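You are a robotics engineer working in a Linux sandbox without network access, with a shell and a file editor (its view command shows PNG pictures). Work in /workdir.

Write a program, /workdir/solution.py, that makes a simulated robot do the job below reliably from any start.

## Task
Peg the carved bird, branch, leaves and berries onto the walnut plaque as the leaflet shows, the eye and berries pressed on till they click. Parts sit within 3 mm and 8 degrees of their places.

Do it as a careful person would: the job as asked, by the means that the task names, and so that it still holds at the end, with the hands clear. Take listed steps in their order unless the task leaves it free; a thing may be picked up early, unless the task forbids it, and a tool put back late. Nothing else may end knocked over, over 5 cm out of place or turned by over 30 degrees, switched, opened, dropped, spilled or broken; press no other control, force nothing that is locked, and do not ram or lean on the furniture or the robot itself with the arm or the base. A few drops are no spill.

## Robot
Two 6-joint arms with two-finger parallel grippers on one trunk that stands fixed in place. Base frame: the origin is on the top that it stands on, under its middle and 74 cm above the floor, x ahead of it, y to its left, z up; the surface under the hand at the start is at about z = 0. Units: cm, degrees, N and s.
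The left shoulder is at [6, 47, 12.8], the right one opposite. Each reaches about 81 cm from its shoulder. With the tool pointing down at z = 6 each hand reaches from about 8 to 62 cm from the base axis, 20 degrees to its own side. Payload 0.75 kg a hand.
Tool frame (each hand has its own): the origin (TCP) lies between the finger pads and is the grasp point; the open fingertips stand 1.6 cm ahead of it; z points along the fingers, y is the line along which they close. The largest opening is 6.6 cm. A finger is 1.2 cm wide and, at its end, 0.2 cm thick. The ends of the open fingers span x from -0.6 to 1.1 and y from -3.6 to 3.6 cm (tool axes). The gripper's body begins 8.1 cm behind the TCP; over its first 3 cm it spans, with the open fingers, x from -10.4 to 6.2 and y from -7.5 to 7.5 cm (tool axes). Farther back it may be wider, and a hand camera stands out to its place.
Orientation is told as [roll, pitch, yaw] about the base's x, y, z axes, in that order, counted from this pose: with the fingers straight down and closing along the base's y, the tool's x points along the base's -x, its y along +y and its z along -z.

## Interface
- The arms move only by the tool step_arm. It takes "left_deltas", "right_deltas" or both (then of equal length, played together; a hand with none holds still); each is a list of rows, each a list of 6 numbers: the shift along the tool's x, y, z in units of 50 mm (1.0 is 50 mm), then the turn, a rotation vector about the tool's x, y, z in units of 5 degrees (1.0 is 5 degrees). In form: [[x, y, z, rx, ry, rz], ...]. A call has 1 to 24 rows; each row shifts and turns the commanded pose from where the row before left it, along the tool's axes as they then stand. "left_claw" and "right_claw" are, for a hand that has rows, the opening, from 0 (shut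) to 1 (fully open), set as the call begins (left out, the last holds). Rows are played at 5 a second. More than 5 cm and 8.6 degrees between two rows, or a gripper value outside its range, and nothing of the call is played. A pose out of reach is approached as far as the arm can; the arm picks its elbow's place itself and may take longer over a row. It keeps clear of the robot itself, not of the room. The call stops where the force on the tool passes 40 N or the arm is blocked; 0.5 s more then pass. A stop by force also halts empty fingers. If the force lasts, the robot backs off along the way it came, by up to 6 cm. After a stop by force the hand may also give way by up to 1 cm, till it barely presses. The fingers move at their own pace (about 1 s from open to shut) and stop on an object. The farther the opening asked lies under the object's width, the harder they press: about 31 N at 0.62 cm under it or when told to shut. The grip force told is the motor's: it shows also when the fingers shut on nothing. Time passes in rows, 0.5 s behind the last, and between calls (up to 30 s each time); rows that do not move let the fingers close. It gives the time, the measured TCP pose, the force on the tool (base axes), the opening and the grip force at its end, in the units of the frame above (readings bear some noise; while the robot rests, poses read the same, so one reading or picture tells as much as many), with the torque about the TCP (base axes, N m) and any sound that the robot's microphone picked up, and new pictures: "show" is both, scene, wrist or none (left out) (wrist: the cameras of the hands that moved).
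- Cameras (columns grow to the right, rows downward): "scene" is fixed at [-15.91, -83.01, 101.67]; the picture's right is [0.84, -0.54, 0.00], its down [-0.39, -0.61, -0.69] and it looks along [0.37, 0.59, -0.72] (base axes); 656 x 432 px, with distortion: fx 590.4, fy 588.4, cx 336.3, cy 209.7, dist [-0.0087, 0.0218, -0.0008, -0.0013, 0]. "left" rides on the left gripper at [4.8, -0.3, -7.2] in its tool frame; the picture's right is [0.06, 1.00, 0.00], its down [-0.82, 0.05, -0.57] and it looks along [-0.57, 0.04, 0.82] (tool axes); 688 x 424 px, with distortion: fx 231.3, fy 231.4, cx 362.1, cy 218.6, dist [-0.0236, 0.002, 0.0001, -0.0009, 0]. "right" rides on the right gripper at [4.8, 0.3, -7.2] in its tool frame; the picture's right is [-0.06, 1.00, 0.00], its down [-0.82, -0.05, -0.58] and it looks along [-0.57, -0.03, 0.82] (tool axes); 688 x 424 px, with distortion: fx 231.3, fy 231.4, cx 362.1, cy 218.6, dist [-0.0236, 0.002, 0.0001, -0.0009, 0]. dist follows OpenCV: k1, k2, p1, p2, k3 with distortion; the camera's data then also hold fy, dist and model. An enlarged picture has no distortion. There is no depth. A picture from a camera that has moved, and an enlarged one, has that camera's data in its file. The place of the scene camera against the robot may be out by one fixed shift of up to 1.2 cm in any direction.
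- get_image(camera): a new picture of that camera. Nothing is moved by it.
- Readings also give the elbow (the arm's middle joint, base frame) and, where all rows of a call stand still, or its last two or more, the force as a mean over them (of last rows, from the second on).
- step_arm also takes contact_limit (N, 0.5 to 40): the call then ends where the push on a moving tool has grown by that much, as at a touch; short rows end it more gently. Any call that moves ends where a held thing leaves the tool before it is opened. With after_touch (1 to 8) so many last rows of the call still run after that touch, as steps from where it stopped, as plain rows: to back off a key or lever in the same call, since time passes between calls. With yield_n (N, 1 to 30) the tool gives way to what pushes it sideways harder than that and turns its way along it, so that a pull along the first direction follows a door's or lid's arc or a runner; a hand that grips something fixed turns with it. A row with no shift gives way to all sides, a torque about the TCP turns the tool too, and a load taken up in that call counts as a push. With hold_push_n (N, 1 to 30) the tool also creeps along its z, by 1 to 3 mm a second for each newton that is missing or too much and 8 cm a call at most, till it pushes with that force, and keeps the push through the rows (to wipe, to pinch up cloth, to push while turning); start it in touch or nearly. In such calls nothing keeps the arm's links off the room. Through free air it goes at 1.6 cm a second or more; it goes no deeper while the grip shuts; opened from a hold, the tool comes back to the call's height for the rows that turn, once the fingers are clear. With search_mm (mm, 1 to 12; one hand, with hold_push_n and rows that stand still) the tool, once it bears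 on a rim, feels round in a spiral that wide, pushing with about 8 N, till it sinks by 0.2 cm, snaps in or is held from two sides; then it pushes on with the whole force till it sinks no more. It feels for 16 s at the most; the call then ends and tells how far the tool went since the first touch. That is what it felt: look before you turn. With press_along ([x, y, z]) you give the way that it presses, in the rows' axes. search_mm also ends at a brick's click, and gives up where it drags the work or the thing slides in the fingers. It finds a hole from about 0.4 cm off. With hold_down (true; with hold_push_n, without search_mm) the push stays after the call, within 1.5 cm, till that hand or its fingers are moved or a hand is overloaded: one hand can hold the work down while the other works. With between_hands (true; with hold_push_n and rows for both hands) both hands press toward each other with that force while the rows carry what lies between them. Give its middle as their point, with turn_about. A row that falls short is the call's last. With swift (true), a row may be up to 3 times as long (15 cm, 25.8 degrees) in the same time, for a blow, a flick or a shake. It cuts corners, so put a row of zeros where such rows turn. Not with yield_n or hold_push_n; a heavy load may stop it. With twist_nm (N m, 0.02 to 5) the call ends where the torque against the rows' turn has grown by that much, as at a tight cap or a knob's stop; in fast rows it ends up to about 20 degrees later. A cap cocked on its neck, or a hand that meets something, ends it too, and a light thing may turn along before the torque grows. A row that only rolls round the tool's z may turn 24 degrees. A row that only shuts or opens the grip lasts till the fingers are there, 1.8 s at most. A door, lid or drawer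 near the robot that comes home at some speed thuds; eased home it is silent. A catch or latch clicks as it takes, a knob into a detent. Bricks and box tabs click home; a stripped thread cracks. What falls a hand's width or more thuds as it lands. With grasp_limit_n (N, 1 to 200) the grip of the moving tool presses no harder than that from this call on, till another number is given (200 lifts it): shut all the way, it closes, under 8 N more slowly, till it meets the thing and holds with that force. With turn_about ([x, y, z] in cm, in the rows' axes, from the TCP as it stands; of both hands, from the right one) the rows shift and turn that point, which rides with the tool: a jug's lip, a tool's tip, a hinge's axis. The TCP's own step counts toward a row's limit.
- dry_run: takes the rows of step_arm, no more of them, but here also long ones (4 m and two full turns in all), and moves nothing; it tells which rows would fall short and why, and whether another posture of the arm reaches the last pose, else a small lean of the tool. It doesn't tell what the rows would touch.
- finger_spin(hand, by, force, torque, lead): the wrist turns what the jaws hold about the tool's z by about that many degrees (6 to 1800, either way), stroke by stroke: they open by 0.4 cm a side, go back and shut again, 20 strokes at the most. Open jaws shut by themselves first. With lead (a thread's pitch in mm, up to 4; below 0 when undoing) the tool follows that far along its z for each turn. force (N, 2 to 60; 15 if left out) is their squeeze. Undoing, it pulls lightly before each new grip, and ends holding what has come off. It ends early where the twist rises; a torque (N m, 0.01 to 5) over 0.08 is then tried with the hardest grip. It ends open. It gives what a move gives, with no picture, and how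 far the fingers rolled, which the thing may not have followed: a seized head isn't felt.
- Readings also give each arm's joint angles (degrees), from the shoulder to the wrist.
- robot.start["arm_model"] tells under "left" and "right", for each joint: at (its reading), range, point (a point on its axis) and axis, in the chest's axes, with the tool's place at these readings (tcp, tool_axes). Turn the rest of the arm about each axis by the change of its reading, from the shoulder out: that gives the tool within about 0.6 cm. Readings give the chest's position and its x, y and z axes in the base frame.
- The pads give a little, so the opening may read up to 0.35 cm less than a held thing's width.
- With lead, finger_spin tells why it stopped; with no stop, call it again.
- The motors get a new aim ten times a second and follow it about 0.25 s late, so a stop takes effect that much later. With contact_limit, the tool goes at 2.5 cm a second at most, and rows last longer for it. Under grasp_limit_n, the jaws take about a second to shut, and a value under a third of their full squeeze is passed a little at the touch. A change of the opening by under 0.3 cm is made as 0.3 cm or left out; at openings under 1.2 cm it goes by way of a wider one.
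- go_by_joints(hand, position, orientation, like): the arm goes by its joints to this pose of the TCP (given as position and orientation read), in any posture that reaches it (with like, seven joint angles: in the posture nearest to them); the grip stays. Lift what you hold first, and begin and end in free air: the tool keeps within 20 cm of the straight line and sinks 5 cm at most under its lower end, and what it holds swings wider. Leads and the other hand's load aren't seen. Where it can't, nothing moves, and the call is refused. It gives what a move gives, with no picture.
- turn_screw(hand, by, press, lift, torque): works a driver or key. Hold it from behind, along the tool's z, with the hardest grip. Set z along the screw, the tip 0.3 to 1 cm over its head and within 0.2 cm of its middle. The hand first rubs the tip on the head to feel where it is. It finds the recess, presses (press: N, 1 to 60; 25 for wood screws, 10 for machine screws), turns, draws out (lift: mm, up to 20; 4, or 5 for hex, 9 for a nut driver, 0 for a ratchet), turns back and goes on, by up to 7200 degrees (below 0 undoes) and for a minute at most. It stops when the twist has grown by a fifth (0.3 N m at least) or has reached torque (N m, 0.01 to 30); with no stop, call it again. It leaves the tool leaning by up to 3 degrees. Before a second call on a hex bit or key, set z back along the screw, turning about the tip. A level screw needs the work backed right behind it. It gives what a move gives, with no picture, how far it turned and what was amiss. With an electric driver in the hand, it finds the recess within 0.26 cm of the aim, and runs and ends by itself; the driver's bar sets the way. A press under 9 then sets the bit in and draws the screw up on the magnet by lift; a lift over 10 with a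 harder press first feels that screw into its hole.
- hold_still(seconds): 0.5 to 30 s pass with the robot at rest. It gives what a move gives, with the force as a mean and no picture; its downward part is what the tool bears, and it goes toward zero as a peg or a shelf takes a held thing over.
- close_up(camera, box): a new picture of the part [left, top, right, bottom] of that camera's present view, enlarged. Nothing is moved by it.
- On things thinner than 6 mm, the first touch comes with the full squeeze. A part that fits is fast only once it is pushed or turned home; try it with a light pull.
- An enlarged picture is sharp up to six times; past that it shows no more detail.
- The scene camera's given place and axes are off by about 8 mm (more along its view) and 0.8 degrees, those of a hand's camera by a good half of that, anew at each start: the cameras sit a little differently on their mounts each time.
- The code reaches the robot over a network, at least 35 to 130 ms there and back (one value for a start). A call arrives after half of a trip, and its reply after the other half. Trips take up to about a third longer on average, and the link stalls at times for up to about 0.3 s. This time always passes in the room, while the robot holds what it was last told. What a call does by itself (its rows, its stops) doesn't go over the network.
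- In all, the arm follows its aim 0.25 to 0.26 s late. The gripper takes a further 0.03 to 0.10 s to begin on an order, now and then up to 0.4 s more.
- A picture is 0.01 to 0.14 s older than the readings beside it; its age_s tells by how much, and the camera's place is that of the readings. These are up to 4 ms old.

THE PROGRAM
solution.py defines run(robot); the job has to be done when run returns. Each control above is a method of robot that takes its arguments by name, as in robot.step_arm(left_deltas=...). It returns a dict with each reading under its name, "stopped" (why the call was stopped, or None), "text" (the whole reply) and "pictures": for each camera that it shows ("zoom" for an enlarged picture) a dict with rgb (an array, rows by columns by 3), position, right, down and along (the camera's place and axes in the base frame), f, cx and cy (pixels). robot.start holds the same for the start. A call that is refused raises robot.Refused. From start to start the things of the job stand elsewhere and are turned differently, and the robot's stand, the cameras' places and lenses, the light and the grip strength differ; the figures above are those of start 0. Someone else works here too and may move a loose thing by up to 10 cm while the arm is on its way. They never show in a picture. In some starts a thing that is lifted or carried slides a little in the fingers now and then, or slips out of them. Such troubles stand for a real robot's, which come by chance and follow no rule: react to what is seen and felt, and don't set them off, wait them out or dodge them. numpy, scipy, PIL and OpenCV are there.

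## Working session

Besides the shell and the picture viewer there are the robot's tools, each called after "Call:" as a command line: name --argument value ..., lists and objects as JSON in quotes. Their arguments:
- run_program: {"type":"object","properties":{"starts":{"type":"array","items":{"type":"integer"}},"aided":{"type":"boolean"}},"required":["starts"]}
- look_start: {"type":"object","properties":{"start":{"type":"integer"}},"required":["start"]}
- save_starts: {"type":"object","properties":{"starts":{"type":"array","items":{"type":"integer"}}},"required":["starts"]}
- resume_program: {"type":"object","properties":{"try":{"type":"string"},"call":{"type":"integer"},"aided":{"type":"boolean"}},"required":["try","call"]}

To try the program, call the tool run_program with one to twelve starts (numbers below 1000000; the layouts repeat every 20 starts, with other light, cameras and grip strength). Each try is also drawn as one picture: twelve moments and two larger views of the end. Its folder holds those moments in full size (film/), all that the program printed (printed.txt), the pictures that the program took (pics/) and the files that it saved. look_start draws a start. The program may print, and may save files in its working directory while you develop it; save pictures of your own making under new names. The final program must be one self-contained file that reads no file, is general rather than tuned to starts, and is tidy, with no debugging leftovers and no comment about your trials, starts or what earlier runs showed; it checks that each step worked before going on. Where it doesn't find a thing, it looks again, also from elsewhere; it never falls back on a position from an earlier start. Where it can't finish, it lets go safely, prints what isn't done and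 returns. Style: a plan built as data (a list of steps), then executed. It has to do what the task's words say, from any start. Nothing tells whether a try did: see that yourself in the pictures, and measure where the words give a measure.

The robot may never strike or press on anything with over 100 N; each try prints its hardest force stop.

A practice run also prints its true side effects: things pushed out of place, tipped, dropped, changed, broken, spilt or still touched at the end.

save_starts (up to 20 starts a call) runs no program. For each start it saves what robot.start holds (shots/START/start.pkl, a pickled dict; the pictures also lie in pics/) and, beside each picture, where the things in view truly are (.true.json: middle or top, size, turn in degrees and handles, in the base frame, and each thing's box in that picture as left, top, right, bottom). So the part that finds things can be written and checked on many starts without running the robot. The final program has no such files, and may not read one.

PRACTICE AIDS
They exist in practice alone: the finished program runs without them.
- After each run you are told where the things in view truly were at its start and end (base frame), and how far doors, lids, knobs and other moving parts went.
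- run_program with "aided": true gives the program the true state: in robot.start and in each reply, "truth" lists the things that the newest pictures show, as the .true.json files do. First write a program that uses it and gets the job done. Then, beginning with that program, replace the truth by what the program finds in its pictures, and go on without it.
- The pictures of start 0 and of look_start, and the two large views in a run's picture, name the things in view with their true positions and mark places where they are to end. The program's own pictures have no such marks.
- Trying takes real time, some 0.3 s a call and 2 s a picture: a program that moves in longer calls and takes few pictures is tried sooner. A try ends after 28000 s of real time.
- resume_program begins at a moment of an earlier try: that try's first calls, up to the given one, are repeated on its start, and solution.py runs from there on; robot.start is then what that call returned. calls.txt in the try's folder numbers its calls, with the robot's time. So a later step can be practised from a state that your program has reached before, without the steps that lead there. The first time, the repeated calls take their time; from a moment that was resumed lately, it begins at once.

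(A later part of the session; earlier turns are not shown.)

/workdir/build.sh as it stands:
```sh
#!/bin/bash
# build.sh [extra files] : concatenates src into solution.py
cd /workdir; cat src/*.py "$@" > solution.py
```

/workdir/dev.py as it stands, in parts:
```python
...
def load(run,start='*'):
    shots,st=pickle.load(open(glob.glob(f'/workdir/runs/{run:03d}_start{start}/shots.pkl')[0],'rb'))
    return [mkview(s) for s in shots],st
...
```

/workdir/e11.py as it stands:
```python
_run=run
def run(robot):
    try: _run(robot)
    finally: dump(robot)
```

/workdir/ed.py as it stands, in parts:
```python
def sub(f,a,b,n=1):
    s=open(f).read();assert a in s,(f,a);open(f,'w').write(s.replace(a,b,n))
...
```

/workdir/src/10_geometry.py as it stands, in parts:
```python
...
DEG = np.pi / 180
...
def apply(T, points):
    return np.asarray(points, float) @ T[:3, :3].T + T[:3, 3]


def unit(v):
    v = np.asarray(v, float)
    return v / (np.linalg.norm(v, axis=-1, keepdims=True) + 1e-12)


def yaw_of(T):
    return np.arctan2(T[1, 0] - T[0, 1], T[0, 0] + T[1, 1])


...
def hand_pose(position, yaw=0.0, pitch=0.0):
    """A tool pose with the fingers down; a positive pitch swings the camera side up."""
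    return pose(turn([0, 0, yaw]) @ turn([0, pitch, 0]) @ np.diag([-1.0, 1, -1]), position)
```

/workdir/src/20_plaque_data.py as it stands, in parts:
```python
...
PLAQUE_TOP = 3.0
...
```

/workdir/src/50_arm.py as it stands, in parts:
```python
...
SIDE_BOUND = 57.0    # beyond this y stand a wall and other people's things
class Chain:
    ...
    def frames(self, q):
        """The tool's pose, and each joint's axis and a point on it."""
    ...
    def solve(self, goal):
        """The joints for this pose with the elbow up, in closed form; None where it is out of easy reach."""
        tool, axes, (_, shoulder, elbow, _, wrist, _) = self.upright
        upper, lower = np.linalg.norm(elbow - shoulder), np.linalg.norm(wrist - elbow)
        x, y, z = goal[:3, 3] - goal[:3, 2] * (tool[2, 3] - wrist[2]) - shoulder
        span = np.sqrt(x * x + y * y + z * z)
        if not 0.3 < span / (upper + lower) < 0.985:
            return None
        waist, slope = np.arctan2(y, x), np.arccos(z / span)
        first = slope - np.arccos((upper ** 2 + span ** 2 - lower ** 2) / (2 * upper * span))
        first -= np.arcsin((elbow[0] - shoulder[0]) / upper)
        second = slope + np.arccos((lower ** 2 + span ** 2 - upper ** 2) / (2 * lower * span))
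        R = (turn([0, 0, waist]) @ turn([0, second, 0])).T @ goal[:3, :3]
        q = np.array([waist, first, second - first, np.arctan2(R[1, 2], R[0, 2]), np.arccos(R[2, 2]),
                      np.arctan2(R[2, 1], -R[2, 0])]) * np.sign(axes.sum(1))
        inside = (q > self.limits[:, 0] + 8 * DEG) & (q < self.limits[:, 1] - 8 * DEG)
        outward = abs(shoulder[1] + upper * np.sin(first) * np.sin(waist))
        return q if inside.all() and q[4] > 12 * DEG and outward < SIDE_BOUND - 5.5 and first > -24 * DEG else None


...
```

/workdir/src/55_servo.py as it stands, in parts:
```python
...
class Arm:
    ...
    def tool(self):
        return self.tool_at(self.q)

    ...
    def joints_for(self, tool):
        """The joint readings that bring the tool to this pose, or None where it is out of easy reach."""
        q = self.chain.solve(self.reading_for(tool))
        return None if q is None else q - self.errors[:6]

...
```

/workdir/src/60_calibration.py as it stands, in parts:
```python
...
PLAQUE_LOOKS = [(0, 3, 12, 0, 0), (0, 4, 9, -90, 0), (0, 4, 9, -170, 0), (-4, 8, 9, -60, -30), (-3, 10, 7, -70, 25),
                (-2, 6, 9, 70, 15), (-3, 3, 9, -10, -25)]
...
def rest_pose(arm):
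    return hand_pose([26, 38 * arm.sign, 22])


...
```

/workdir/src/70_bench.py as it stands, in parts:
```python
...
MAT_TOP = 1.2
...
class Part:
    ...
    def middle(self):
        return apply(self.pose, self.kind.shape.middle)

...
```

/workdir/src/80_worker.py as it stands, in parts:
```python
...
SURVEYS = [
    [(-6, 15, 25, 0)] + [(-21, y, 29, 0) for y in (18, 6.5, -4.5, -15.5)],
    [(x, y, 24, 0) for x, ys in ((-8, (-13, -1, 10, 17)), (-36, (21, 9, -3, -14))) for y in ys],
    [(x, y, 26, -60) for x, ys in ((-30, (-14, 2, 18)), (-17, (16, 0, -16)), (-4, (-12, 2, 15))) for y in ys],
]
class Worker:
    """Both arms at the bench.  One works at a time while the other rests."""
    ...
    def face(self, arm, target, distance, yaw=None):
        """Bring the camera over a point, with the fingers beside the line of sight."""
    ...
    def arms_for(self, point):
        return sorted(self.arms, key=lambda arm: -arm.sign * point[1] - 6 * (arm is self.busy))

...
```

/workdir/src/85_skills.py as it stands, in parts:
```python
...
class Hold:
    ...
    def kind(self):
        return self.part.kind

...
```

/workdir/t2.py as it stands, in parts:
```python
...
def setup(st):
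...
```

```bash
cd /workdir && cat src/75_grips.py; cat t2.py dev.py; diff src_bak3/50_arm.py src/50_arm.py
```

```text
# --------------------------------------------------------------------------------- choosing grips

FINGER_ROOMS = (0.6, 0.35)    # how far each open finger stands off the part: as a rule, and in a tight spot
CAMERA_IN_TOOL = np.array([4.8, 0, -7.2])


@dataclass(eq=False)
class Grip:
    tool: np.ndarray     # the tool's pose in the part's frame
    width: float
    opening: float
    cost: float

    @property
    def hull(self):
        return hand_hull(round(self.width, 1), round(self.opening, 1))


def grips_at(kind, point, orientation, depth, cost):
    """The grips whose pads close on this point, so deep behind their tips; none where the part would squirt out."""
    tool = pose(orientation, point) @ shift(-FINGERTIP[0], 0, depth - FINGERTIP[2])
    x, y, z = (apply(inv(tool), kind.shape.points) - FINGERTIP).T
    inner, pad, outer = (y[(abs(x) < half) & (z < 0.3)] for half in (0.3, 0.55, 0.7))
    if len(inner) < 4:
        return []
    slope, width = max(outer.max() - inner.max(), inner.min() - outer.min()) / 0.4, np.ptp(pad)
    return [Grip(tool @ shift(0, (pad.min() + pad.max()) / 2, 0), width, width + 2 * room,
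                 cost + 8 * slope ** 2 + 8 * (FINGER_ROOMS[0] - room))
            for room in FINGER_ROOMS if slope < 0.4 and width + 2 * room < WIDEST]


@lru_cache(maxsize=None)
def top_grips(kind, roll, yaws, leans, offsets, cants=(0,)):
    """Grips from above on a part that lies with this roll; the hand leans along its pads and is canted across them."""
    lying = pose(turn([roll * DEG, 0, 0]))
    bottom = apply(lying, kind.shape.corners)[:, 2].min()
    middle = apply(lying, [0, 0, kind.shape.middle[2]])
    grips = []
    for yaw, lean, cant, offset, gap in product(*map(np.radians, (yaws, leans, cants)), offsets, (0.25, 0.5)):
        height = gap + 0.5 * abs(np.sin(lean)) + 0.3 * np.cos(lean) + abs(cant)
        if height < kind.shape.size[2] - 0.15:
            T = inv(lying) @ hand_pose([offset * np.cos(yaw), middle[1] + offset * np.sin(yaw), bottom + height], yaw, lean)
            cost = (lean / (22 * DEG)) ** 2 + abs(cant) / (3 * DEG) + 6 * (gap - 0.25) + 4 * abs(offset) / kind.shape.size[0]
            grips += grips_at(kind, T[:3, 3], T[:3, :3] @ turn([cant, 0, 0]), 0.3, cost)
    for grip in grips:
        sight = apply(inv(grip.tool), kind.shape.corners) - CAMERA_IN_TOOL
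        grip.cost += 3 * ((sight[:, 0] / sight[:, 2]).max() > 0.08)
    return grips


def pegging_grips(kind):
    return top_grips(kind, 0, (0,) if kind.round else (0, 180), range(-40, 41, 10), kind.grip_points)


def moving_grips(kind, roll):
    if kind.round:
        yaws = (0, 90, 180, 270) if roll % 180 else (0,)
        return top_grips(kind, roll, yaws, range(-40, 41, 10), (-0.25, 0, 0.25), (0, -12, 12))
    offsets = tuple(np.linspace(-1, 1, 9) * kind.shape.size[0] / 3)
    return top_grips(kind, roll, range(0, 360, 15), (-30, -15, 0, 15, 30), offsets, (0, -12, 12))


def end_grips_at(kind, tool, cost):
    """The grips with the tool at this pose that have both ends of the part well inside the pads, facing each other."""
    X = apply(inv(tool), kind.shape.points) - FINGERTIP
    inside = np.minimum(0.5 - 0.15 * X[:, 2] - abs(X[:, 0]), -X[:, 2])
    low, high = X[inside > -0.3, 1].min(initial=0), X[inside > -0.3, 1].max(initial=0)
    ends = [(inside > 0) & (abs(X[:, 1] - y) < 0.04) for y in (low, high)]
    bite, width = min(inside[end].max(initial=0) for end in ends), high - low
    if bite < 0.12:
        return []
    askew = np.linalg.norm(X[ends[0], None, ::2] - X[ends[1], ::2], axis=2).min() / width
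    return [Grip(tool @ shift(0, (low + high) / 2, 0), width, width + 2 * room,
                 cost + 10 * max(0, 0.4 - bite) + (askew / 0.1) ** 2 + 8 * (FINGER_ROOMS[0] - room))
            for room in FINGER_ROOMS if askew < 0.25 and width + 2 * room < WIDEST]


@lru_cache(maxsize=None)
def rolling_grips(kind, roll, pitch):
    """The best grip on the ends of a part that lies so, for each lean from which the hand can roll it toward upright."""
    T, floor = lying(kind, 0 * UP, 0, roll, pitch), height_map([])
    middle, grips = (0, 0, 0.45 * kind.shape.size[2]), []
    for side, lean, yaw in product((1, -1) if abs(roll) > 135 else (np.sign(roll),), range(25, 51, 5), (90, -90)):
        hand = turn([(side * lean - roll) * DEG, 0, 0]) @ hand_pose((0, 0, 0), yaw * DEG)[:3, :3]
        options = [grip for skew, x, z in product(range(-16, 17, 4), np.arange(-0.45, 0.5, 0.15), np.arange(0, 1, 0.15))
                   for grip in end_grips_at(kind, pose(turn([0, 0, skew * DEG]) @ hand, middle) @ shift(*[x, 0, z] - FINGERTIP),
                                            (skew / 20) ** 2 + abs(x) + z)]
        clear = (grip for grip in sorted(options, key=lambda grip: grip.cost)
                 if room_below(floor, T @ grip.tool, grip.hull) > 0.04)
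        grips += islice(clear, 2)
    return grips


def roll_of(T):
    """A part's roll about its length, to the nearest quarter turn, in degrees."""
    roll = int(90 * round(np.arctan2(T[2, 1], T[2, 2]) / DEG / 90))
    return 180 if roll == -180 else roll


def same_poses(kind, T):
    """The poses that look alike: an upright bead may be turned at will."""
    if not kind.round or T[2, 2] < 0.7:
        return [T]
    return [T @ flat_pose(0, 0, 0, spin * DEG - yaw_of(T)) for spin in range(0, 360, 15)]


def strain(arm, tool, hull, heights):
    """How awkward it is for the arm to come down to this pose; infinite where it cannot."""
    if tool[2, 2] > -0.6:
        return np.inf
    room = room_below(heights, tool, hull)
    q, over = (arm.joints_for(shift(0, 0, z) @ tool) if room > 0 else None for z in (0, 3.5))
    if q is None or over is None:
        return np.inf
    stretch, lean, twisted = np.degrees([0.96 - over[2], np.arccos(-tool[2, 2] * 0.9999), abs(q[5])])
    return (max(0, stretch) / 18) ** 2 + (max(0, lean - 30) / 15) ** 2 + max(0, twisted - 150) / 20


def best_pose(arm, kind, T, grip, heights):
    """The least strain of this grip on a part at this pose, and the part's pose that gives it."""
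    return min(((strain(arm, option @ grip.tool, grip.hull, heights), option) for option in same_poses(kind, T)),
               key=lambda choice: choice[0])


@dataclass
class Move:
    """One carry of a part: onto its peg, or to a spot from which it is taken anew."""
    cost: float
    arm: Arm
    grip: Grip
    start: np.ndarray
    end: np.ndarray
    final: bool


def resting(kind, spot, rotation):
    """The pose of a part that is turned so and touches the floor at this spot's height."""
    return pose(rotation, spot - UP * (kind.shape.corners @ rotation[2]).min())


def lying(kind, spot, yaw, roll, pitch=0):
    return resting(kind, spot, Rotation.from_euler("xyz", [roll, pitch, yaw], degrees=True).as_matrix())


class Planner:
    """Chooses how a part gets to the peg of a step."""

    def __init__(self, arms, bench, part, step=None):
        self.arms, self.bench, self.part, self.kind = arms, bench, part, part.kind
        self.start, self.heights = bench.on_floor(part.kind, part.pose), bench.heights(without=part)
        unclear = height_map([footprint(other.kind, other.pose, 1) for other in bench.unclear])
        bare = (abs(self.heights - MAT_TOP) < 0.01) & (unclear == 0)
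        self.free_mat = cv2.distanceTransform(bare.astype(np.uint8), cv2.DIST_L2, 3) / MAP_SCALE
        if step:
            seat, heights = bench.plaque @ bench.place_of(step), bench.heights(without=part, covering=step)
            endings = [(*best_pose(arm, self.kind, seat, grip, heights), arm, grip)
                       for arm in arms for grip in pegging_grips(self.kind)]
            self.endings = [ending for ending in endings if ending[0] < np.inf]

    def taking(self, arm, T, grip):
        """The least cost of this grip on the part at this pose, and the pose; what was tried there before costs more."""
        cost, start = best_pose(arm, self.kind, T, grip, self.heights)
        for tool in self.bench.tried if cost < np.inf else ():
            change = inv(tool) @ start @ grip.tool
            cost += 1.5 * (np.linalg.norm(change[:3, 3]) < 1.2 and np.trace(change[:3, :3]) > 1 + 2 * np.cos(18 * DEG))
        return cost + grip.cost, start

    def direct(self, T):
        """The best move from this pose straight onto the peg, or None."""
        best = None
        for cost, seat, arm, grip in sorted(self.endings, key=lambda ending: ending[0] + ending[3].cost):
            if roll_of(T) == 0 and (best is None or cost + grip.cost < best.cost):
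                more, start = self.taking(arm, T, grip)
                if cost + more < (best.cost if best else np.inf):
                    best = Move(cost + more, arm, grip, start, seat, True)
        return best

    def holds(self, T, grips):
        """The grips that can take the part at this pose, cheapest first."""
        options = [(*self.taking(arm, T, grip), arm, grip) for arm in self.arms for grip in grips
                   if (T @ grip.tool)[2, 2] < -0.6]
        return sorted((option for option in options if option[0] < np.inf), key=lambda option: option[0])

    def spots(self):
        """Free places on the mat, the near and roomy ones first."""
        steps = np.stack(np.meshgrid(np.arange(-31, 32, 2.5), np.arange(-8, 15, 2.5)), -1).reshape(-1, 2)
        points = apply(self.bench.plaque, lift(steps, MAT_TOP - PLAQUE_TOP))
        room = height_at(self.free_mat, points)
        points, room = points[room > 2.5], room[room > 2.5]
        points = points[np.argsort(np.linalg.norm(points - self.part.middle, axis=1) - 4 * np.minimum(room, 6))]
        return [*points[:16], *points[16::4]]

    def is_free(self, T):
        return height_at(self.free_mat, apply(T, self.kind.shape.corners)).min() > 1.2

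    def rolling_holds(self, T):
        roll, pitch = np.degrees([np.arctan2(T[2, 1], T[2, 2]), -np.arcsin(T[2, 0])])
        return self.holds(T, rolling_grips(self.kind, 5 * round(roll / 5), 2 * round(pitch / 2)))

    def outlook(self, T):
        """The cost of going on from this pose."""
        if roll_of(T) == 0:
            move = self.direct(T)
            return move.cost if move else np.inf
        return min([hold[0] for hold in self.rolling_holds(T)], default=np.inf)

    def set_down(self, holds, rolls):
        """The best move with one of these holds that leaves the part with one of these rolls, or None.

        With each roll come the roll and the pitch that the part makes up for by itself once it is let go.
        """
        best, outlooks = None, {}
        for rank, spot in enumerate(self.spots()):
            for (roll, short, pitch), yaw in product(rolls, range(0, 360, 30)):
                end = lying(self.kind, spot, yaw, roll + short, pitch)
                for cost, start, arm, grip in holds if self.is_free(end) else ():
                    cost += 0.15 * rank + (short / 10) ** 2 + (pitch / 8) ** 2
                    if cost < (best.cost if best else np.inf):
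                        cost += strain(arm, end @ grip.tool, grip.hull, self.heights)
                    if cost < (best.cost if best else np.inf):
                        if (rank, yaw, roll) not in outlooks:
                            outlooks[rank, yaw, roll] = self.outlook(lying(self.kind, spot, yaw, roll))
                        cost += outlooks[rank, yaw, roll]
                    if cost < (best.cost if best else np.inf):
                        best = Move(cost, arm, grip, start, end, False)
            if best and rank >= 3:
                break
        return best

    def next_move(self):
        T, roll = self.start, roll_of(self.start)
        if roll == 0:
            move = self.direct(T)
            if move is None or move.cost > 7:
                detour = self.set_down(self.holds(T, moving_grips(self.kind, 0))[:8], [(0, 0, 0)])
                move = detour if detour and (move is None or detour.cost + 2 < move.cost) else move
            return move
        if roll == 180:
            rolls = [(side, short * np.sign(side), pitch) for side, short, pitch in product((90, -90), (0, 10), (0, -8, 8))]
        else:
            rolls = [(0, short * np.sign(roll), 0) for short in (0, 10, 20)]
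        return (self.set_down(self.rolling_holds(T), rolls)
                or self.set_down(self.holds(T, moving_grips(self.kind, roll))[:8], [(roll, 0, 0)]))
from dev import *
import types
def odd(*a): pass
import dev; dev.odd=odd
class R: pass
def setup(st):
    r=R();r.start=pickle.load(open(f'shots/{st}/start.pkl','rb'))
    arms=[Arm(r,s) for s in('left','right')]
    b=Bench(PLQ);T=json.load(open(f'/workdir/shots/{st%20}/pics/000_scene.true.json'))['things']
    y=([t['centre'][1] for t in T if t['name']=='leaflet']+[0])[0];b.leaflet=(-y-21.3,-y+21.3)
    for t in T:
        if t['name']=='duster' and 'centre' in t:
            c=np.array(t['centre'][:2]);b.duster=np.array([[*(c+[i,j]),0] for i in range(-6,7) for j in range(-6,7) if i*i+j*j<40])
    for t in truths(st):
        k=NAMES[t['name']];PL={'branch':BRANCH_PLACE,'tail':TAIL_PLACE,'body':BODY_PLACE,'wing':WING_PLACE}.get(k.name,np.eye(4))
        c=np.array(t['centre'],float);tilt=t['tilt']*DEG;Rz=turn([0,0,t['yaw']*DEG])
        if t['tilt']>80: Rm=Rz@turn([tilt,0,0])@PL[:3,:3]
        elif t['tilt']: Rm=turn(tilt*np.array([-1,0,0] if c[1]>35 else [0,-1,0]))@Rz@PL[:3,:3]
        else: Rm=Rz@PL[:3,:3]
        if k is BODY: c-=0.35*Rm[:,2]
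        cc=apply(PL,k.shape.corners);mid=apply(inv(PL),(cc.min(0)+cc.max(0))/2)
        P=pose(Rm,c)@shift(*-mid)
        if t['tilt'] in(0,180) or t['tilt']>80: P[2,3]+=max(0,round(t['foot_top_z'][0]/1.2))*1.2-apply(P,k.shape.corners)[:,2].min()
        else: P[2,3]+=max(0,-apply(P,k.shape.corners)[:,2].min())
        b.loose.append(Part(k,P))
    return arms,b
def where(kind,T): return f'{np.round(apply(T,kind.shape.middle),1)} y{np.arctan2(T[1,0],T[0,0])/DEG:.0f} t{tilt_of(T)/DEG:.0f}'
if __name__=='__main__':
  for k in KINDS: print(k.name,len(pegging_grips(k)),len(moving_grips(k,0)),len(rolling_grips(k,180,0)))
  for st in map(int,sys.argv[1:]):
    arms,b=setup(st);out=[];t0=time.time()
    for step in PLAN:
        if not [p for p in b.loose if p.kind is step.kind]: out.append('missing '+step.name);b.placed[step.name]=Part(step.kind,b.place_of(step));continue
        part=[p for p in b.loose if p.kind is step.kind][0];s=''
        for n in range(5):
            w=where(part.kind,part.pose);m=Planner(arms,b,part,step).next_move()
            if m is None: s+=f' NONE {w}';break
            s+=f' {m.arm.side[0]}{m.cost:.1f}'
            if m.final: break
            part.pose=levelled(part.kind,m.end);r=roll_of(m.end)
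            if abs(np.arctan2(m.end[2,1],m.end[2,2])/DEG-r)%180>1: part.pose=m.end@pose(turn([r*DEG-np.arctan2(m.end[2,1],m.end[2,2]),0,0]));part.pose[2,3]+=1.2-apply(part.pose,part.kind.shape.corners)[:,2].min()
        if n or m is None or m.cost>4: out.append(step.name+s)
        b.loose.remove(part);b.placed[step.name]=Part(step.kind,b.place_of(step))
    print(st,f'{time.time()-t0:.0f}s','; '.join(out),flush=True)
import glob,pickle,sys,time
for _f in sorted(glob.glob('/workdir/src/*.py')): exec(compile(open(_f).read(),_f,'exec'))
from scipy.optimize import least_squares
np.set_printoptions(precision=3,suppress=True,linewidth=200)
VERBOSE=0
def log(*a): print(*a)
PLQ=flat_pose(32.7,0,3.0,-90*DEG)
def mkview(s):
    p=dict(s);p['rgb']=cv2.imdecode(s['rgb'],1)[...,::-1];v=View(p);v.s=s;v.tag=s.get('tag');v.hand=s.get('hand')
    if 'mat' in s: v.mat=s['mat']
    if 'camera' in s: v.camera=s['camera'];v.hidden=finger_mask(v,s['fingers'],s['opening'])
    return v
def load(run,start='*'):
    shots,st=pickle.load(open(glob.glob(f'/workdir/runs/{run:03d}_start{start}/shots.pkl')[0],'rb'))
    return [mkview(s) for s in shots],st
def bgr(v): return np.ascontiguousarray(v.rgb[...,::-1].astype('u1'))
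def mont(ims,cols,w=None,out='/workdir/pics/m.png'):
    if w: ims=[cv2.resize(i,(w,int(i.shape[0]*w/i.shape[1])),interpolation=cv2.INTER_AREA) for i in ims]
    h=max(i.shape[0] for i in ims);w=max(i.shape[1] for i in ims)
    ims=[np.pad(i,((0,h-i.shape[0]),(0,w-i.shape[1]),(0,0))) for i in ims]
    while len(ims)%cols: ims.append(ims[0]*0)
    cv2.imwrite(out,np.vstack([np.hstack(ims[r:r+cols]) for r in range(0,len(ims),cols)]))
def dots(im,px,c=(0,255,255),k=1,r=1):
    for u in px:
        if np.isfinite(u).all() and abs(u).max()<5000: cv2.circle(im,tuple(np.rint(((u+.5)*k-.5)*16).astype(int)),int(r*16),c,-1,cv2.LINE_AA,4)
def locate(v):
    sc,P=search_plaque(v,[32.7,0],16,np.radians(np.arange(-102,-77,2)))
    T,info,sh=fit_plaque(v,inv(v.camera)@P,pose_weight(2,6*DEG));v.camera=PLQ@inv(T);return sh
NAMES={'carved branch':BRANCH,'carved tail':TAIL,'carved bird body':BODY,'carved wing':WING,'carved leaf':LEAF,'eye bead':EYE,'wooden berry':BERRY}
import json
def truths(st): return [t for t in json.load(open(f'/workdir/shots/{st%20}/pics/000_scene.true.json'))['things'] if t['name'] in NAMES]
def setmat(v):
    g=lift(np.stack(np.meshgrid(np.arange(21,52,.5),np.arange(-35,35,.5)),-1),1.2);X=apply(inv(v.camera),g);px=v.project(X)
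    t=sample(v.tones,px)[v.shows(px)&(X[...,2]>1)];t=t[(abs(t[:,0]+.08)<.08)&(abs(t[:,1]-.11)<.13)]
    if len(t)>30: v.mat=np.median(t,0)
def allowed(g):
    x,y=g[...,0],g[...,1];return ~((abs(x-32.7)<11)&(abs(y)<14.5))&~((x>53.5)&(abs(y+2)<24))&(np.hypot(x,y)>9)
6c6
< SIDE_BOUND = 55.0    # beyond this y stand a wall and other people's things
---
> SIDE_BOUND = 57.0    # beyond this y stand a wall and other people's things
67c67
<         return q if inside.all() and q[4] > 12 * DEG and outward < SIDE_BOUND else None
---
>         return q if inside.all() and q[4] > 12 * DEG and outward < SIDE_BOUND - 5.5 and first > -24 * DEG else None
```

```bash
cd /workdir && cat > r1.py <<'EOF'
from t2 import *
arms,b=setup(0)
def raw(ch,goal):
    tool, axes, (_, shoulder, elbow, _, wrist, _) = ch.upright
    upper, lower = np.linalg.norm(elbow - shoulder), np.linalg.norm(wrist - elbow)
    x, y, z = goal[:3, 3] - goal[:3, 2] * (tool[2, 3] - wrist[2]) - shoulder
    span = np.sqrt(x * x + y * y + z * z)
    waist, slope = np.arctan2(y, x), np.arccos(z / span)
    first = slope - np.arccos((upper ** 2 + span ** 2 - lower ** 2) / (2 * upper * span))
    first -= np.arcsin((elbow[0] - shoulder[0]) / upper)
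    return f'waist {waist/DEG:.0f} first {first/DEG:.0f} outward {abs(shoulder[1] + upper * np.sin(first) * np.sin(waist)):.1f} span {span/(upper+lower):.2f}'
for arm in arms:
    print(arm.side,arm.chain.upright[2].round(1).tolist())
    for p in ([26,38,22],[30,38,22],[32,36,22],[33,33,22],[34,38,20]):
        T=hand_pose([p[0],p[1]*arm.sign,p[2]]);print(p,arm.joints_for(T) is not None,raw(arm.chain,T))
    for x,y,z,yaw,pitch in PLAQUE_LOOKS:
        T=hand_pose(np.array([32,0,3])+[x,y*arm.sign,z],yaw*arm.sign*DEG,pitch*DEG);print('look',arm.joints_for(T) is not None,raw(arm.chain,T))
w=Worker(arms,b)
def fly(arm,goal,*a): w.goal=goal
w.fly=fly;w.use=lambda a:None
for i,S in enumerate(SURVEYS):
    for arm in arms:
        o=[]
        for x,y,d,yaw in S:
            t=apply(b.plaque,[x*arm.sign,y,MAT_TOP-PLAQUE_TOP]);ok=w.face(arm,t,d,yaw*arm.sign*DEG)
            o.append((t[:2].round().tolist(),ok and (round(yaw_of(w.goal@hand_pose((0,0,0)))/DEG),round(np.degrees(np.arccos(-(w.goal[:3,:3]@unit([-.15,0,1]))[2]))))))
        print(i,arm.side,o)
EOF
python r1.py; grep -n "leant\|leaned" -r runs/028_start14/*.txt | head; grep -n "stopped\|REPLY" runs/028_start14/log.txt | head -20
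```

```text
left [[6.0, 47.0, 8.0], [6.0, 47.0, 12.8], [11.9, 47.0, 42.8], [12.0, 47.0, 62.8], [11.9, 47.0, 72.8], [11.9, 47.0, 83.3]]
[26, 38, 22] False waist -24 first -27 outward 52.6 span 0.60
[30, 38, 22] True waist -21 first -19 outward 50.6 span 0.64
[32, 36, 22] True waist -23 first -14 outward 50.0 span 0.67
[33, 33, 22] True waist -27 first -10 outward 49.5 span 0.70
[34, 38, 20] True waist -18 first -12 outward 48.9 span 0.66
look True waist -59 first 32 outward 32.9 span 0.92
look True waist -59 first 31 outward 33.6 span 0.89
look True waist -59 first 31 outward 33.6 span 0.89
look True waist -61 first 4 outward 45.4 span 0.64
look True waist -60 first 36 outward 31.5 span 0.89
look True waist -55 first 19 outward 38.9 span 0.79
look True waist -71 first 21 outward 36.7 span 0.80
right [[6.0, -47.0, 8.0], [6.0, -47.0, 12.8], [12.0, -47.0, 42.8], [12.0, -47.0, 62.8], [12.0, -47.0, 72.8], [12.0, -47.0, 83.2]]
[26, 38, 22] False waist 24 first -27 outward 52.6 span 0.60
[30, 38, 22] True waist 21 first -19 outward 50.6 span 0.64
[32, 36, 22] True waist 23 first -14 outward 50.0 span 0.67
[33, 33, 22] True waist 27 first -10 outward 49.5 span 0.70
[34, 38, 20] True waist 18 first -12 outward 48.9 span 0.66
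look True waist 59 first 32 outward 32.9 span 0.92
look True waist 59 first 31 outward 33.6 span 0.89
look True waist 59 first 31 outward 33.6 span 0.89
look True waist 61 first 4 outward 45.4 span 0.64
look True waist 60 first 36 outward 31.5 span 0.89
look True waist 55 first 19 outward 38.9 span 0.79
look True waist 71 first 21 outward 36.7 span 0.80
0 left [([48.0, 6.0], (-15, 19)), ([51.0, 21.0], (0, 19)), ([39.0, 21.0], (0, 1)), ([28.0, 21.0], (0, 1)), ([17.0, 21.0], (0, 1))]
0 right [([48.0, -6.0], (15, 19)), ([51.0, -21.0], (0, 19)), ([39.0, -21.0], (0, 1)), ([28.0, -21.0], (0, 1)), ([17.0, -21.0], (0, 1))]
1 left [([20.0, 8.0], (0, 1)), ([32.0, 8.0], (0, 1)), ([43.0, 8.0], (0, 19)), ([50.0, 8.0], (-15, 19)), ([54.0, 36.0], (0, 9)), ([42.0, 36.0], (0, 1)), ([30.0, 36.0], (0, 1)), ([19.0, 36.0], (90, 39))]
1 right [([20.0, -8.0], (0, 1)), ([32.0, -8.0], (0, 1)), ([43.0, -8.0], (0, 9)), ([50.0, -8.0], (15, 19)), ([54.0, -36.0], (0, 9)), ([42.0, -36.0], (0, 1)), ([30.0, -36.0], (0, 1)), ([19.0, -36.0], (-90, 39))]
2 left [([19.0, 30.0], (-135, 29)), ([35.0, 30.0], (-60, 1)), ([51.0, 30.0], (-60, 9)), ([49.0, 17.0], (-60, 9)), ([33.0, 17.0], (-60, 1)), ([17.0, 17.0], (-60, 1)), ([21.0, 4.0], (-60, 1)), ([35.0, 4.0], (-60, 9)), ([48.0, 4.0], (-60, 29))]
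2 right [([19.0, -30.0], (135, 29)), ([35.0, -30.0], (60, 1)), ([51.0, -30.0], (60, 9)), ([49.0, -17.0], (60, 9)), ([33.0, -17.0], (60, 1)), ([17.0, -17.0], (60, 1)), ([21.0, -4.0], (60, 1)), ([35.0, -4.0], (60, 9)), ([48.0, -4.0], (60, 29))]
runs/028_start14/log.txt:21:[104 s36 161s] REPLY None ['the left upper arm leant on something, up to 21 N'] 
runs/028_start14/log.txt:24:[106 s37 167s] REPLY None ['the left upper arm leant on something, up to 19 N'] 
21:[104 s36 161s] REPLY None ['the left upper arm leant on something, up to 21 N'] 
24:[106 s37 167s] REPLY None ['the left upper arm leant on something, up to 19 N'] 
100:[319 s73 374s] REPLY None ['heard: snap'] 
226:[720 s143 801s] REPLY stopped in row 1 (right hand): the force on the tool passed its limit at 40 N (the readings are from after the stop); the commanded pose is now the measured one [] [  69.   44.   58.    2.   74. -138.]
227:[720 s143 801s] SETBACK the arm was stopped
```

```bash
cd /workdir && sed -n 14,30p runs/028_start14/log.txt; sed -n 100,106p runs/028_start14/calls.txt | cut -c1-200; cat > r2.py <<'EOF'
from t2 import *
arms,b=setup(14)
V,st=load(28,14)
for i in range(30,42):
    v=V[i];arm=arms[v.hand=='right'];q=v.s['q'];T,ax,pts=arm.chain.frames(q)
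    print(i,v.tag,v.hand,np.round(q/DEG),'elbow',pts[2].round(1),'tool',T[:3,3].round(1))
EOF
python r2.py
```

```text
[80 s33 138s] track branch 0.84 [0.  0.  0.1]mm [-0. -0. -0.]deg
[81 s34 138s] plaque 0.98 [1.3 0.4 1.4]mm [ 0.1 -0.2 -0.1]deg
[97 s34 151s] entered branch (0, 0, 0) -0.09 [-0.3  0.8  0.9] [ 3.6 -6.3 15.1]
[102 s35 158s] plaque 0.65 [1.  0.3 0.1]mm [-0.  -0.1 -0. ]deg
[103 s36 158s] track branch 0.87 [0.7 0.8 1.4]mm [ 3.1 -0.1  0.1]deg
[103 s36 158s] seat branch [-0.1  0.8  1.2  3.1 -0.1  0.1]
[103 s36 158s] DONE branch
[104 s36 161s] REPLY None ['the left upper arm leant on something, up to 21 N'] 
[105 s37 161s] inspect 0.92 tail at [24.9 32.7  2. ] yaw -156 tilt 0
[105 s37 161s] MOVE tail 0.18 left final [ 3.6 -0.2 19. ]mm [  0. 180.   0.]deg 3.45
[106 s37 167s] REPLY None ['the left upper arm leant on something, up to 19 N'] 
[108 s38 170s] track tail 0.93 [-1.   0.5  0.5]mm [ 0.   0.  -0.2]deg
[119 s38 181s] gripped 2.16 of 2.25 [0.4 0.8 0.4]mm [-0.  -0.5 -0.6]deg
[121 s39 182s] track tail 0.9 [ 0.5  0.1 -1. ]mm [ 0.  -0.2  0.6]deg
[123 s40 186s] track tail 0.88 [-0.1 -0.   0.1]mm [0. 0. 0.]deg
[124 s41 186s] plaque 0.86 [1.1 1.  0.6]mm [ 0.1 -0.1  0.1]deg
[126 s42 188s] track tail 0.77 [-0.5  0.   0.7]mm [ 0.   2.2 -0. ]deg
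100 157.6 s close_up
101 157.8 s close_up
102 161.1 s step_arm
103 161.2 s close_up
104 167.0 s step_arm
105 170.2 s step_arm
106 170.3 s close_up
30 pick left [ 43.  51.  42.   8.  81. -29.] elbow [25.8 28.7 27.2] tool [47.6  4.9  6. ]
31 peg left [ 63.  34.  68.  -4.  86. 159.] elbow [16.  27.5 34.2] tool [29.3  4.6  8.1]
32 peg left [ 63.  34.  68.  -4.  86. 159.] elbow [16.  27.5 34.2] tool [29.3  4.6  8.1]
33 peg left [ 63.  34.  69.  -4.  84. 160.] elbow [15.9 27.5 34.2] tool [29.3  4.6  7.2]
34 peg left [ 63.  34.  69.  -4.  84. 160.] elbow [15.9 27.5 34.2] tool [29.3  4.6  7.2]
35 verify left [ 63.  34.  69.  -4.  85. 159.] elbow [15.8 27.8 34.5] tool [29.3  4.4  8.4]
36 verify left [ 63.  34.  69.  -4.  85. 159.] elbow [15.8 27.8 34.5] tool [29.3  4.4  8.4]
37 inspect left [ 27. -33. 145.   6.  60. 145.] elbow [-4.  52.1 41.2] tool [22.2 36.7 10.1]
38 over left [  37.  -14.  138.   -0.   55. -119.] elbow [ 5.  47.8 43.4] tool [24.9 32.6  6.5]
39 pick left [  37.  -12.  138.    0.   53. -119.] elbow [ 5.6 47.3 43.4] tool [25.2 32.6  5.8]
40 peg left [ 66.  41.  56.  -0.  83. -97.] elbow [15.8 24.8 31.4] tool [27.9 -2.4  7.9]
41 peg left [ 66.  41.  56.  -0.  83. -97.] elbow [15.8 24.8 31.4] tool [27.9 -2.4  7.9]
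```

```bash
cd /workdir && sed -i 's/hand_pose(\[26, 38 \* arm.sign, 22\])/hand_pose([31, 38 * arm.sign, 22])/' src/60_calibration.py && cat > r3.py <<'EOF'
from t2 import *
for st in range(20):
    arms,b=setup(st)
    assert all(a.joints_for(rest_pose(a)) is not None for a in arms)
    w=Worker(arms,b)
    def fly(arm,goal,*a): w.goal=goal
    w.fly=fly;w.use=lambda a:None
    o=[]
    for p in b.loose:
        r=[]
        for d in (14,17):
            arm=next((a for a in w.arms_for(p.middle) if w.face(a,p.middle,d+0.6*p.kind.shape.size[0])),None)
            r.append(arm and (arm.side[0],round(np.degrees(np.arccos(-(w.goal[:3,:3]@unit([-.15,0,1]))[2])))))
        if any(x is None or x[1]>20 for x in r): o.append(f'{p.kind.name} {p.middle[:2].round()} {r}')
    print(st,o,flush=True)
EOF
python r3.py
```

```text
0 ["leaf [ 18. -32.] [('r', 29), ('r', 29)]"]
1 ["leaf [ 16. -30.] [('r', 1), ('r', 29)]"]
2 []
3 []
4 ["branch [47.  1.] [('l', 1), ('l', 29)]"]
5 ["branch [49. -0.] [('r', 29), ('r', 29)]", "leaf [ 17. -31.] [('r', 29), ('r', 29)]"]
6 ["leaf [ 16. -32.] [('r', 39), ('r', 39)]"]
7 ["leaf [ 15. -29.] [('r', 1), ('r', 29)]"]
8 ["leaf [ 15. -29.] [('r', 1), ('r', 29)]"]
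9 ["branch [47.  1.] [('l', 1), ('l', 29)]", "tail [18. 31.] [('l', 29), ('l', 29)]"]
10 []
11 ["leaf [ 17. -31.] [('r', 29), ('r', 29)]"]
12 []
13 ["leaf [ 16. -35.] [('r', 39), ('r', 39)]"]
14 ["leaf [ 19. -32.] [('r', 1), ('r', 29)]"]
15 ["branch [47.  1.] [('l', 1), ('l', 29)]", "leaf [ 17. -34.] [('r', 39), ('r', 39)]"]
16 ["branch [47.  1.] [('l', 1), ('l', 29)]", "leaf [ 17. -33.] [('r', 39), ('r', 29)]"]
17 ["branch [50.  0.] [('l', 29), ('l', 29)]", "leaf [ 19. -33.] [('r', 1), ('r', 29)]"]
18 []
19 ["branch [49.  0.] [('l', 29), ('l', 29)]", "tail [19. 33.] [('l', 29), ('l', 29)]"]
```

View /workdir/start0/pics/000_scene.png

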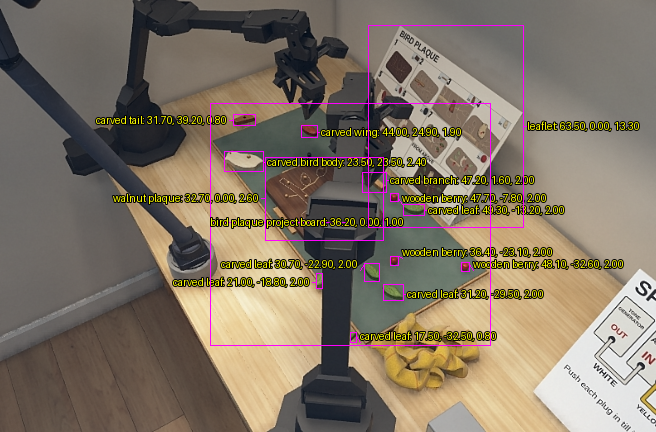

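```bash
cd /workdir && python - <<'EOF'
from ed import *
sub('src/50_arm.py','''        outward = abs(shoulder[1] + upper * np.sin(first) * np.sin(waist))
        return q if inside.all() and q[4] > 12 * DEG and outward < SIDE_BOUND - 5.5 and first > -24 * DEG else None''',
'''        elbow_y = shoulder[1] + upper * np.sin(first) * np.sin(waist)
        return q if inside.all() and q[4] > 12 * DEG and ELBOW_BOUNDS[0] < elbow_y < ELBOW_BOUNDS[1] else None''')
sub('src/50_arm.py','''SIDE_BOUND = 57.0    # beyond this y stand a wall and other people's things
''','''SIDE_BOUND = 57.0           # beyond this y stand a wall on the left and other people's things on the right
ELBOW_BOUNDS = (-55.0, 52.0)
''')
EOF
cat ed.py; python r3.py
```

```text
def sub(f,a,b,n=1):
    s=open(f).read();assert a in s,(f,a);open(f,'w').write(s.replace(a,b,n))
def between(f,a,b,new):
    s=open(f).read();i=s.index(a);j=s.index(b,i) if b else len(s);open(f,'w').write(s[:i]+new+s[j:])
0 []
1 []
2 []
3 []
4 ["branch [47.  1.] [('l', 1), ('l', 29)]"]
5 ["branch [49. -0.] [('r', 29), ('r', 29)]"]
6 []
7 []
8 []
9 ["branch [47.  1.] [('l', 1), ('l', 29)]", "tail [18. 31.] [('l', 1), ('l', 29)]"]
10 []
11 []
12 []
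13 []
14 []
15 ["branch [47.  1.] [('l', 1), ('l', 29)]"]
16 ["branch [47.  1.] [('l', 1), ('l', 29)]"]
17 ["branch [50.  0.] [('l', 29), ('l', 29)]"]
18 []
19 ["branch [49.  0.] [('l', 29), ('l', 29)]", "tail [19. 33.] [('l', 1), ('l', 29)]"]
```

```bash
cd /workdir && ./build.sh devtools.py e11.py
```

```text
(no output)
```

Call:
run_program --starts '[3,14,17,16]'

```text
start 3: the program ran to its end; ended at 872 s after 783 calls; force stops 0; side effects: none; picture: runs/033_start3/film.png
truly, at the start (base frame, cm): carved branch middle [47.3, -1.5, 2.0], turned -110.0 degrees; carved bird body middle [16.0, 19.7, 1.8], turned 101.0 degrees; carved tail middle [20.7, 31.5, 2.0], turned 124.0 degrees; carved wing middle [47.9, 26.5, 1.9], turned 162.0 degrees; carved leaf middle [17.5, -8.1, 0.8], turned 64.0 degrees; carved leaf middle [16.6, -20.9, 0.8], turned -66.0 degrees; carved leaf middle [26.1, -17.2, 2.0], turned -85.0 degrees; carved leaf middle [17.2, -26.8, 0.8], turned -169.0 degrees; carved leaf middle [38.8, -20.3, 2.0], turned 43.0 degrees; eye bead middle [51.1, 13.7, 1.7], turned 39.0 degrees; wooden berry middle [43.5, -15.4, 2.0], turned -32.0 degrees; wooden berry middle [37.5, -26.0, 2.0], turned -139.0 degrees; wooden berry middle [38.5, -30.2, 2.0], turned -113.0 degrees; walnut plaque middle [32.7, 0.0, 2.6], turned -90.0 degrees; bird plaque project board middle [36.2, 0.0, 1.0], turned -90.0 degrees; duster middle [28.5, -44.2, 1.9], its own corners [[37.2, -44.5, 0.1], [25.9, -50.6, 0.1], [28.7, -39.4, 0.1], [34.9, -42.9, 3.6]], 17% lying open
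truly, at the end (base frame, cm): carved branch middle [28.8, 5.4, 3.8], turned -89.0 degrees; carved bird body middle [35.5, 0.8, 4.2], turned -89.0 degrees; carved tail middle [28.3, -2.5, 3.8], turned -89.0 degrees; carved wing middle [34.1, -0.4, 5.3], turned -89.0 degrees; carved leaf middle [33.8, -9.5, 3.8], turned -79.0 degrees; carved leaf middle [27.8, -9.4, 3.8], turned -125.0 degrees; carved leaf middle [32.7, 7.9, 3.8], turned 71.0 degrees; carved leaf middle [38.2, -6.3, 3.8], turned -39.0 degrees; carved leaf middle [37.7, 8.4, 3.8], turned 41.0 degrees; eye bead middle [39.0, 1.7, 5.1], turned -63.0 degrees; wooden berry middle [25.9, 4.9, 3.8], turned -31.0 degrees; wooden berry middle [33.9, -4.8, 3.8], turned -64.0 degrees; wooden berry middle [30.5, -5.5, 3.8], turned -110.0 degrees; duster middle [28.5, -44.2, 1.9], its own corners [[37.2, -44.5, 0.1], [25.9, -50.6, 0.1], [28.7, -39.4, 0.1], [34.9, -42.9, 3.6]], 17% lying open; walnut plaque middle [32.7, -0.1, 2.6], turned -90.0 degrees; bird plaque project board middle [36.2, 0.0, 1.0], turned -90.0 degrees
All parts are on the plaque.

start 14: the program ran to its end; ended at 1042 s after 944 calls; force stops 2, the hardest at 40 N; side effects: none; picture: runs/033_start14/film.png
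truly, at the start (base frame, cm): carved branch middle [48.0, 4.9, 2.0], turned 101.0 degrees; carved bird body middle [16.1, 6.6, 1.2], turned -166.0 degrees; carved tail middle [25.2, 32.7, 2.0], turned -82.0 degrees; carved wing middle [43.3, 28.3, 1.9], turned -54.0 degrees; carved leaf middle [29.5, -20.6, 2.0], turned -114.0 degrees; carved leaf middle [19.1, -32.1, 1.4], turned -62.0 degrees; carved leaf middle [17.3, -20.3, 0.8], turned 4.0 degrees; carved leaf middle [17.0, -13.0, 0.8], turned 83.0 degrees; carved leaf middle [48.6, -12.8, 2.0], turned -102.0 degrees; eye bead middle [46.8, 20.3, 1.7], turned -7.0 degrees; wooden berry middle [37.2, -18.0, 2.0], turned -102.0 degrees; wooden berry middle [37.6, -25.4, 2.0], turned -21.0 degrees; wooden berry middle [53.2, -29.5, 0.8], turned 119.0 degrees; walnut plaque middle [32.7, 0.0, 2.6], turned -90.0 degrees; bird plaque project board middle [36.2, 0.0, 1.0], turned -90.0 degrees; duster middle [28.5, -44.2, 1.9], its own corners [[37.2, -44.5, 0.1], [25.9, -50.6, 0.1], [28.7, -39.4, 0.1], [35.0, -42.8, 3.6]], 17% lying open
truly, at the end (base frame, cm): carved branch middle [28.7, 5.5, 3.8], turned -89.0 degrees; carved bird body middle [35.5, 1.0, 4.2], turned -89.0 degrees; carved tail middle [28.3, -2.4, 3.8], turned -89.0 degrees; carved wing middle [34.1, -0.2, 5.3], turned -94.0 degrees; carved leaf middle [32.5, 8.1, 3.8], turned 71.0 degrees; carved leaf middle [27.9, -9.3, 3.8], turned -124.0 degrees; carved leaf middle [38.2, -6.1, 3.8], turned -39.0 degrees; carved leaf middle [33.9, -9.3, 3.8], turned -79.0 degrees; carved leaf middle [37.6, 8.5, 3.8], turned 42.0 degrees; eye bead middle [39.0, 1.9, 5.1], turned 167.0 degrees; wooden berry middle [25.8, 4.9, 3.8], turned 103.0 degrees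; wooden berry middle [34.0, -4.6, 3.8], turned -23.0 degrees; wooden berry middle [30.6, -5.4, 3.8], turned 32.0 degrees; duster middle [28.5, -44.2, 1.9], its own corners [[37.2, -44.5, 0.1], [25.9, -50.6, 0.1], [28.7, -39.4, 0.1], [35.0, -42.8, 3.6]], 17% lying open; walnut plaque middle [32.7, 0.0, 2.6], turned -89.0 degrees; bird plaque project board middle [36.2, 0.0, 1.0], turned -90.0 degrees
All parts are on the plaque.

start 17: the program ran to its end; ended at 957 s after 855 calls; force stops 0; side effects: none; picture: runs/033_start17/film.png
truly, at the start (base frame, cm): carved branch middle [49.9, 0.3, 2.0], turned 92.0 degrees; carved bird body middle [25.3, 22.5, 2.4], turned 86.0 degrees; carved tail middle [29.1, 35.3, 2.0], turned 175.0 degrees; carved wing middle [44.7, 26.2, 1.9], turned -75.0 degrees; carved leaf middle [31.5, -17.3, 2.0], turned -72.0 degrees; carved leaf middle [19.3, -33.0, 1.6], turned 9.0 degrees; carved leaf middle [15.6, -16.6, 0.8], turned 65.0 degrees; carved leaf middle [17.3, -23.1, 0.8], turned -72.0 degrees; carved leaf middle [37.7, -20.5, 2.0], turned -85.0 degrees; eye bead middle [49.8, -9.6, 1.7], turned 66.0 degrees; wooden berry middle [42.1, -16.4, 2.0], turned 146.0 degrees; wooden berry middle [41.7, -27.8, 2.0], turned 19.0 degrees; wooden berry middle [49.7, -33.7, 2.0], turned 42.0 degrees; walnut plaque middle [32.7, 0.0, 2.6], turned -90.0 degrees; bird plaque project board middle [36.2, 0.0, 1.0], turned -90.0 degrees; leaflet middle [63.7, 1.4, 13.3], turned -89.0 degrees
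truly, at the end (base frame, cm): carved branch middle [28.7, 5.5, 3.8], turned -90.0 degrees; carved bird body middle [35.4, 0.9, 4.2], turned -90.0 degrees; carved tail middle [28.2, -2.4, 3.8], turned -90.0 degrees; carved wing middle [34.0, -0.3, 5.3], turned -90.0 degrees; carved leaf middle [37.6, 8.4, 3.8], turned 40.0 degrees; carved leaf middle [27.6, -9.3, 3.8], turned -125.0 degrees; carved leaf middle [38.0, -6.3, 3.8], turned -40.0 degrees; carved leaf middle [33.7, -9.4, 3.8], turned -80.0 degrees; carved leaf middle [32.6, 8.0, 3.8], turned 71.0 degrees; eye bead middle [38.9, 1.7, 5.1], turned 108.0 degrees; wooden berry middle [25.8, 5.0, 3.8], turned 73.0 degrees; wooden berry middle [33.8, -4.7, 3.8], turned 93.0 degrees; wooden berry middle [30.4, -5.4, 3.8], turned 41.0 degrees; duster middle [28.5, -44.2, 1.9], its own corners [[37.2, -44.5, 0.1], [25.9, -50.6, 0.1], [28.7, -39.4, 0.1], [34.9, -42.8, 3.7]], 17% lying open; yellow plug middle [11.5, -65.3, 0.7], turned -90.0 degrees; walnut plaque middle [32.6, 0.0, 2.6], turned -90.0 degrees
All parts are on the plaque.

start 16: the program ran to its end; ended at 879 s after 845 calls; force stops 0; side effects: none; picture: runs/033_start16/film.png
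truly, at the start (base frame, cm): carved branch middle [47.4, 1.0, 2.0], turned -98.0 degrees; carved bird body middle [15.9, 14.0, 1.8], turned -127.0 degrees; carved tail middle [24.9, 29.8, 2.0], turned -179.0 degrees; carved wing middle [43.4, 34.1, 1.9], turned 47.0 degrees; carved leaf middle [25.9, -28.2, 2.0], turned -174.0 degrees; carved leaf middle [17.2, -32.6, 0.8], turned -91.0 degrees; carved leaf middle [17.4, -8.8, 1.1], turned 130.0 degrees; carved leaf middle [18.4, -21.4, 1.2], turned 90.0 degrees; carved leaf middle [38.2, -17.4, 2.0], turned 87.0 degrees; eye bead middle [45.7, 17.3, 1.7], turned -13.0 degrees; wooden berry middle [46.8, -20.1, 2.0], turned -49.0 degrees; wooden berry middle [42.2, -34.6, 2.0], turned -80.0 degrees; walnut plaque middle [32.7, 0.0, 2.6], turned -90.0 degrees; bird plaque project board middle [36.2, 0.0, 1.0], turned -90.0 degrees; duster middle [28.5, -44.2, 1.9], its own corners [[37.2, -44.5, 0.1], [25.9, -50.6, 0.1], [28.7, -39.4, 0.1], [34.9, -42.9, 3.6]], 17% lying open; leaflet middle [63.9, -1.4, 13.3], turned -89.0 degrees
truly, at the end (base frame, cm): carved branch middle [28.8, 5.6, 3.8], turned -90.0 degrees; carved bird body middle [35.5, 1.0, 4.2], turned -90.0 degrees; carved tail middle [28.2, -2.2, 3.8], turned -90.0 degrees; carved wing middle [34.0, -0.2, 5.3], turned -90.0 degrees; carved leaf middle [32.7, 8.1, 3.8], turned 71.0 degrees; carved leaf middle [38.0, -6.1, 3.8], turned -41.0 degrees; carved leaf middle [33.6, -9.4, 3.8], turned -80.0 degrees; carved leaf middle [27.6, -9.1, 3.8], turned -125.0 degrees; carved leaf middle [37.6, 8.5, 3.8], turned 40.0 degrees; eye bead middle [38.9, 1.8, 5.1], turned 13.0 degrees; wooden berry middle [25.8, 5.1, 3.8], turned 113.0 degrees; wooden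 berry middle [33.8, -4.6, 3.8], turned 89.0 degrees; wooden berry middle [30.4, -5.3, 3.8], turned -80.0 degrees; duster middle [28.5, -44.2, 1.9], its own corners [[37.2, -44.5, 0.1], [25.9, -50.6, 0.1], [28.7, -39.4, 0.1], [34.9, -42.9, 3.6]], 17% lying open; walnut plaque middle [32.6, 0.1, 2.6], turned -90.0 degrees; bird plaque project board middle [36.2, 0.0, 1.0], turned -90.0 degrees
All parts are on the plaque.
```

```bash
cd /workdir; cat lg.sh; for s in 3 14 17 16; do echo "== $s"; ./lg.sh 033 $s 170; done
```

```text
#!/bin/bash
# lg.sh run start : the notable lines of a log
f=$(ls /workdir/runs/$(printf %03d $1)_start$2/log.txt)
awk '/ fingers | steer |REPLY None \[.heard: snap.\]|\] DONE/ {next}
/\] track / {if ($6+0>0.62) next}
/\] plaque / {if ($5+0>0.55) next}
/\] inspect / {if ($5+0>0.8 && $NF+0<5) next}
/\] MOVE/ {if (/final/) next}
/\] gripped/ {if (!/[ \[-][3-9]\.[0-9].*mm/ && ($7-$5<0.25) && ($5-$7<0.1)) next}
/\] seat / {if (!/[ \[-][2-9]\.[0-9]?[] ]/) next}
/\] entered/ {if (/\(0, 0, 0\) -?0\.[01]/) next}
/\] pushed/ {if ($NF==1) next}
/ bear / {if ($NF!=1 || !/-2[0-9]\)|, -17\)/) next}
{print}' $f | sed 's/  */ /g' | cut -c1-${3:-130}; tail -1 $f | cut -c1-40
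== 3
== 14
== 17
== 16ls: cannot access '/workdir/runs/027_start3/log.txt': No such file or directory
ls: cannot access '/workdir/runs/027_start14/log.txt': No such file or directory
ls: cannot access '/workdir/runs/027_start17/log.txt': No such file or directory
ls: cannot access '/workdir/runs/027_start16/log.txt': No such file or directory
```

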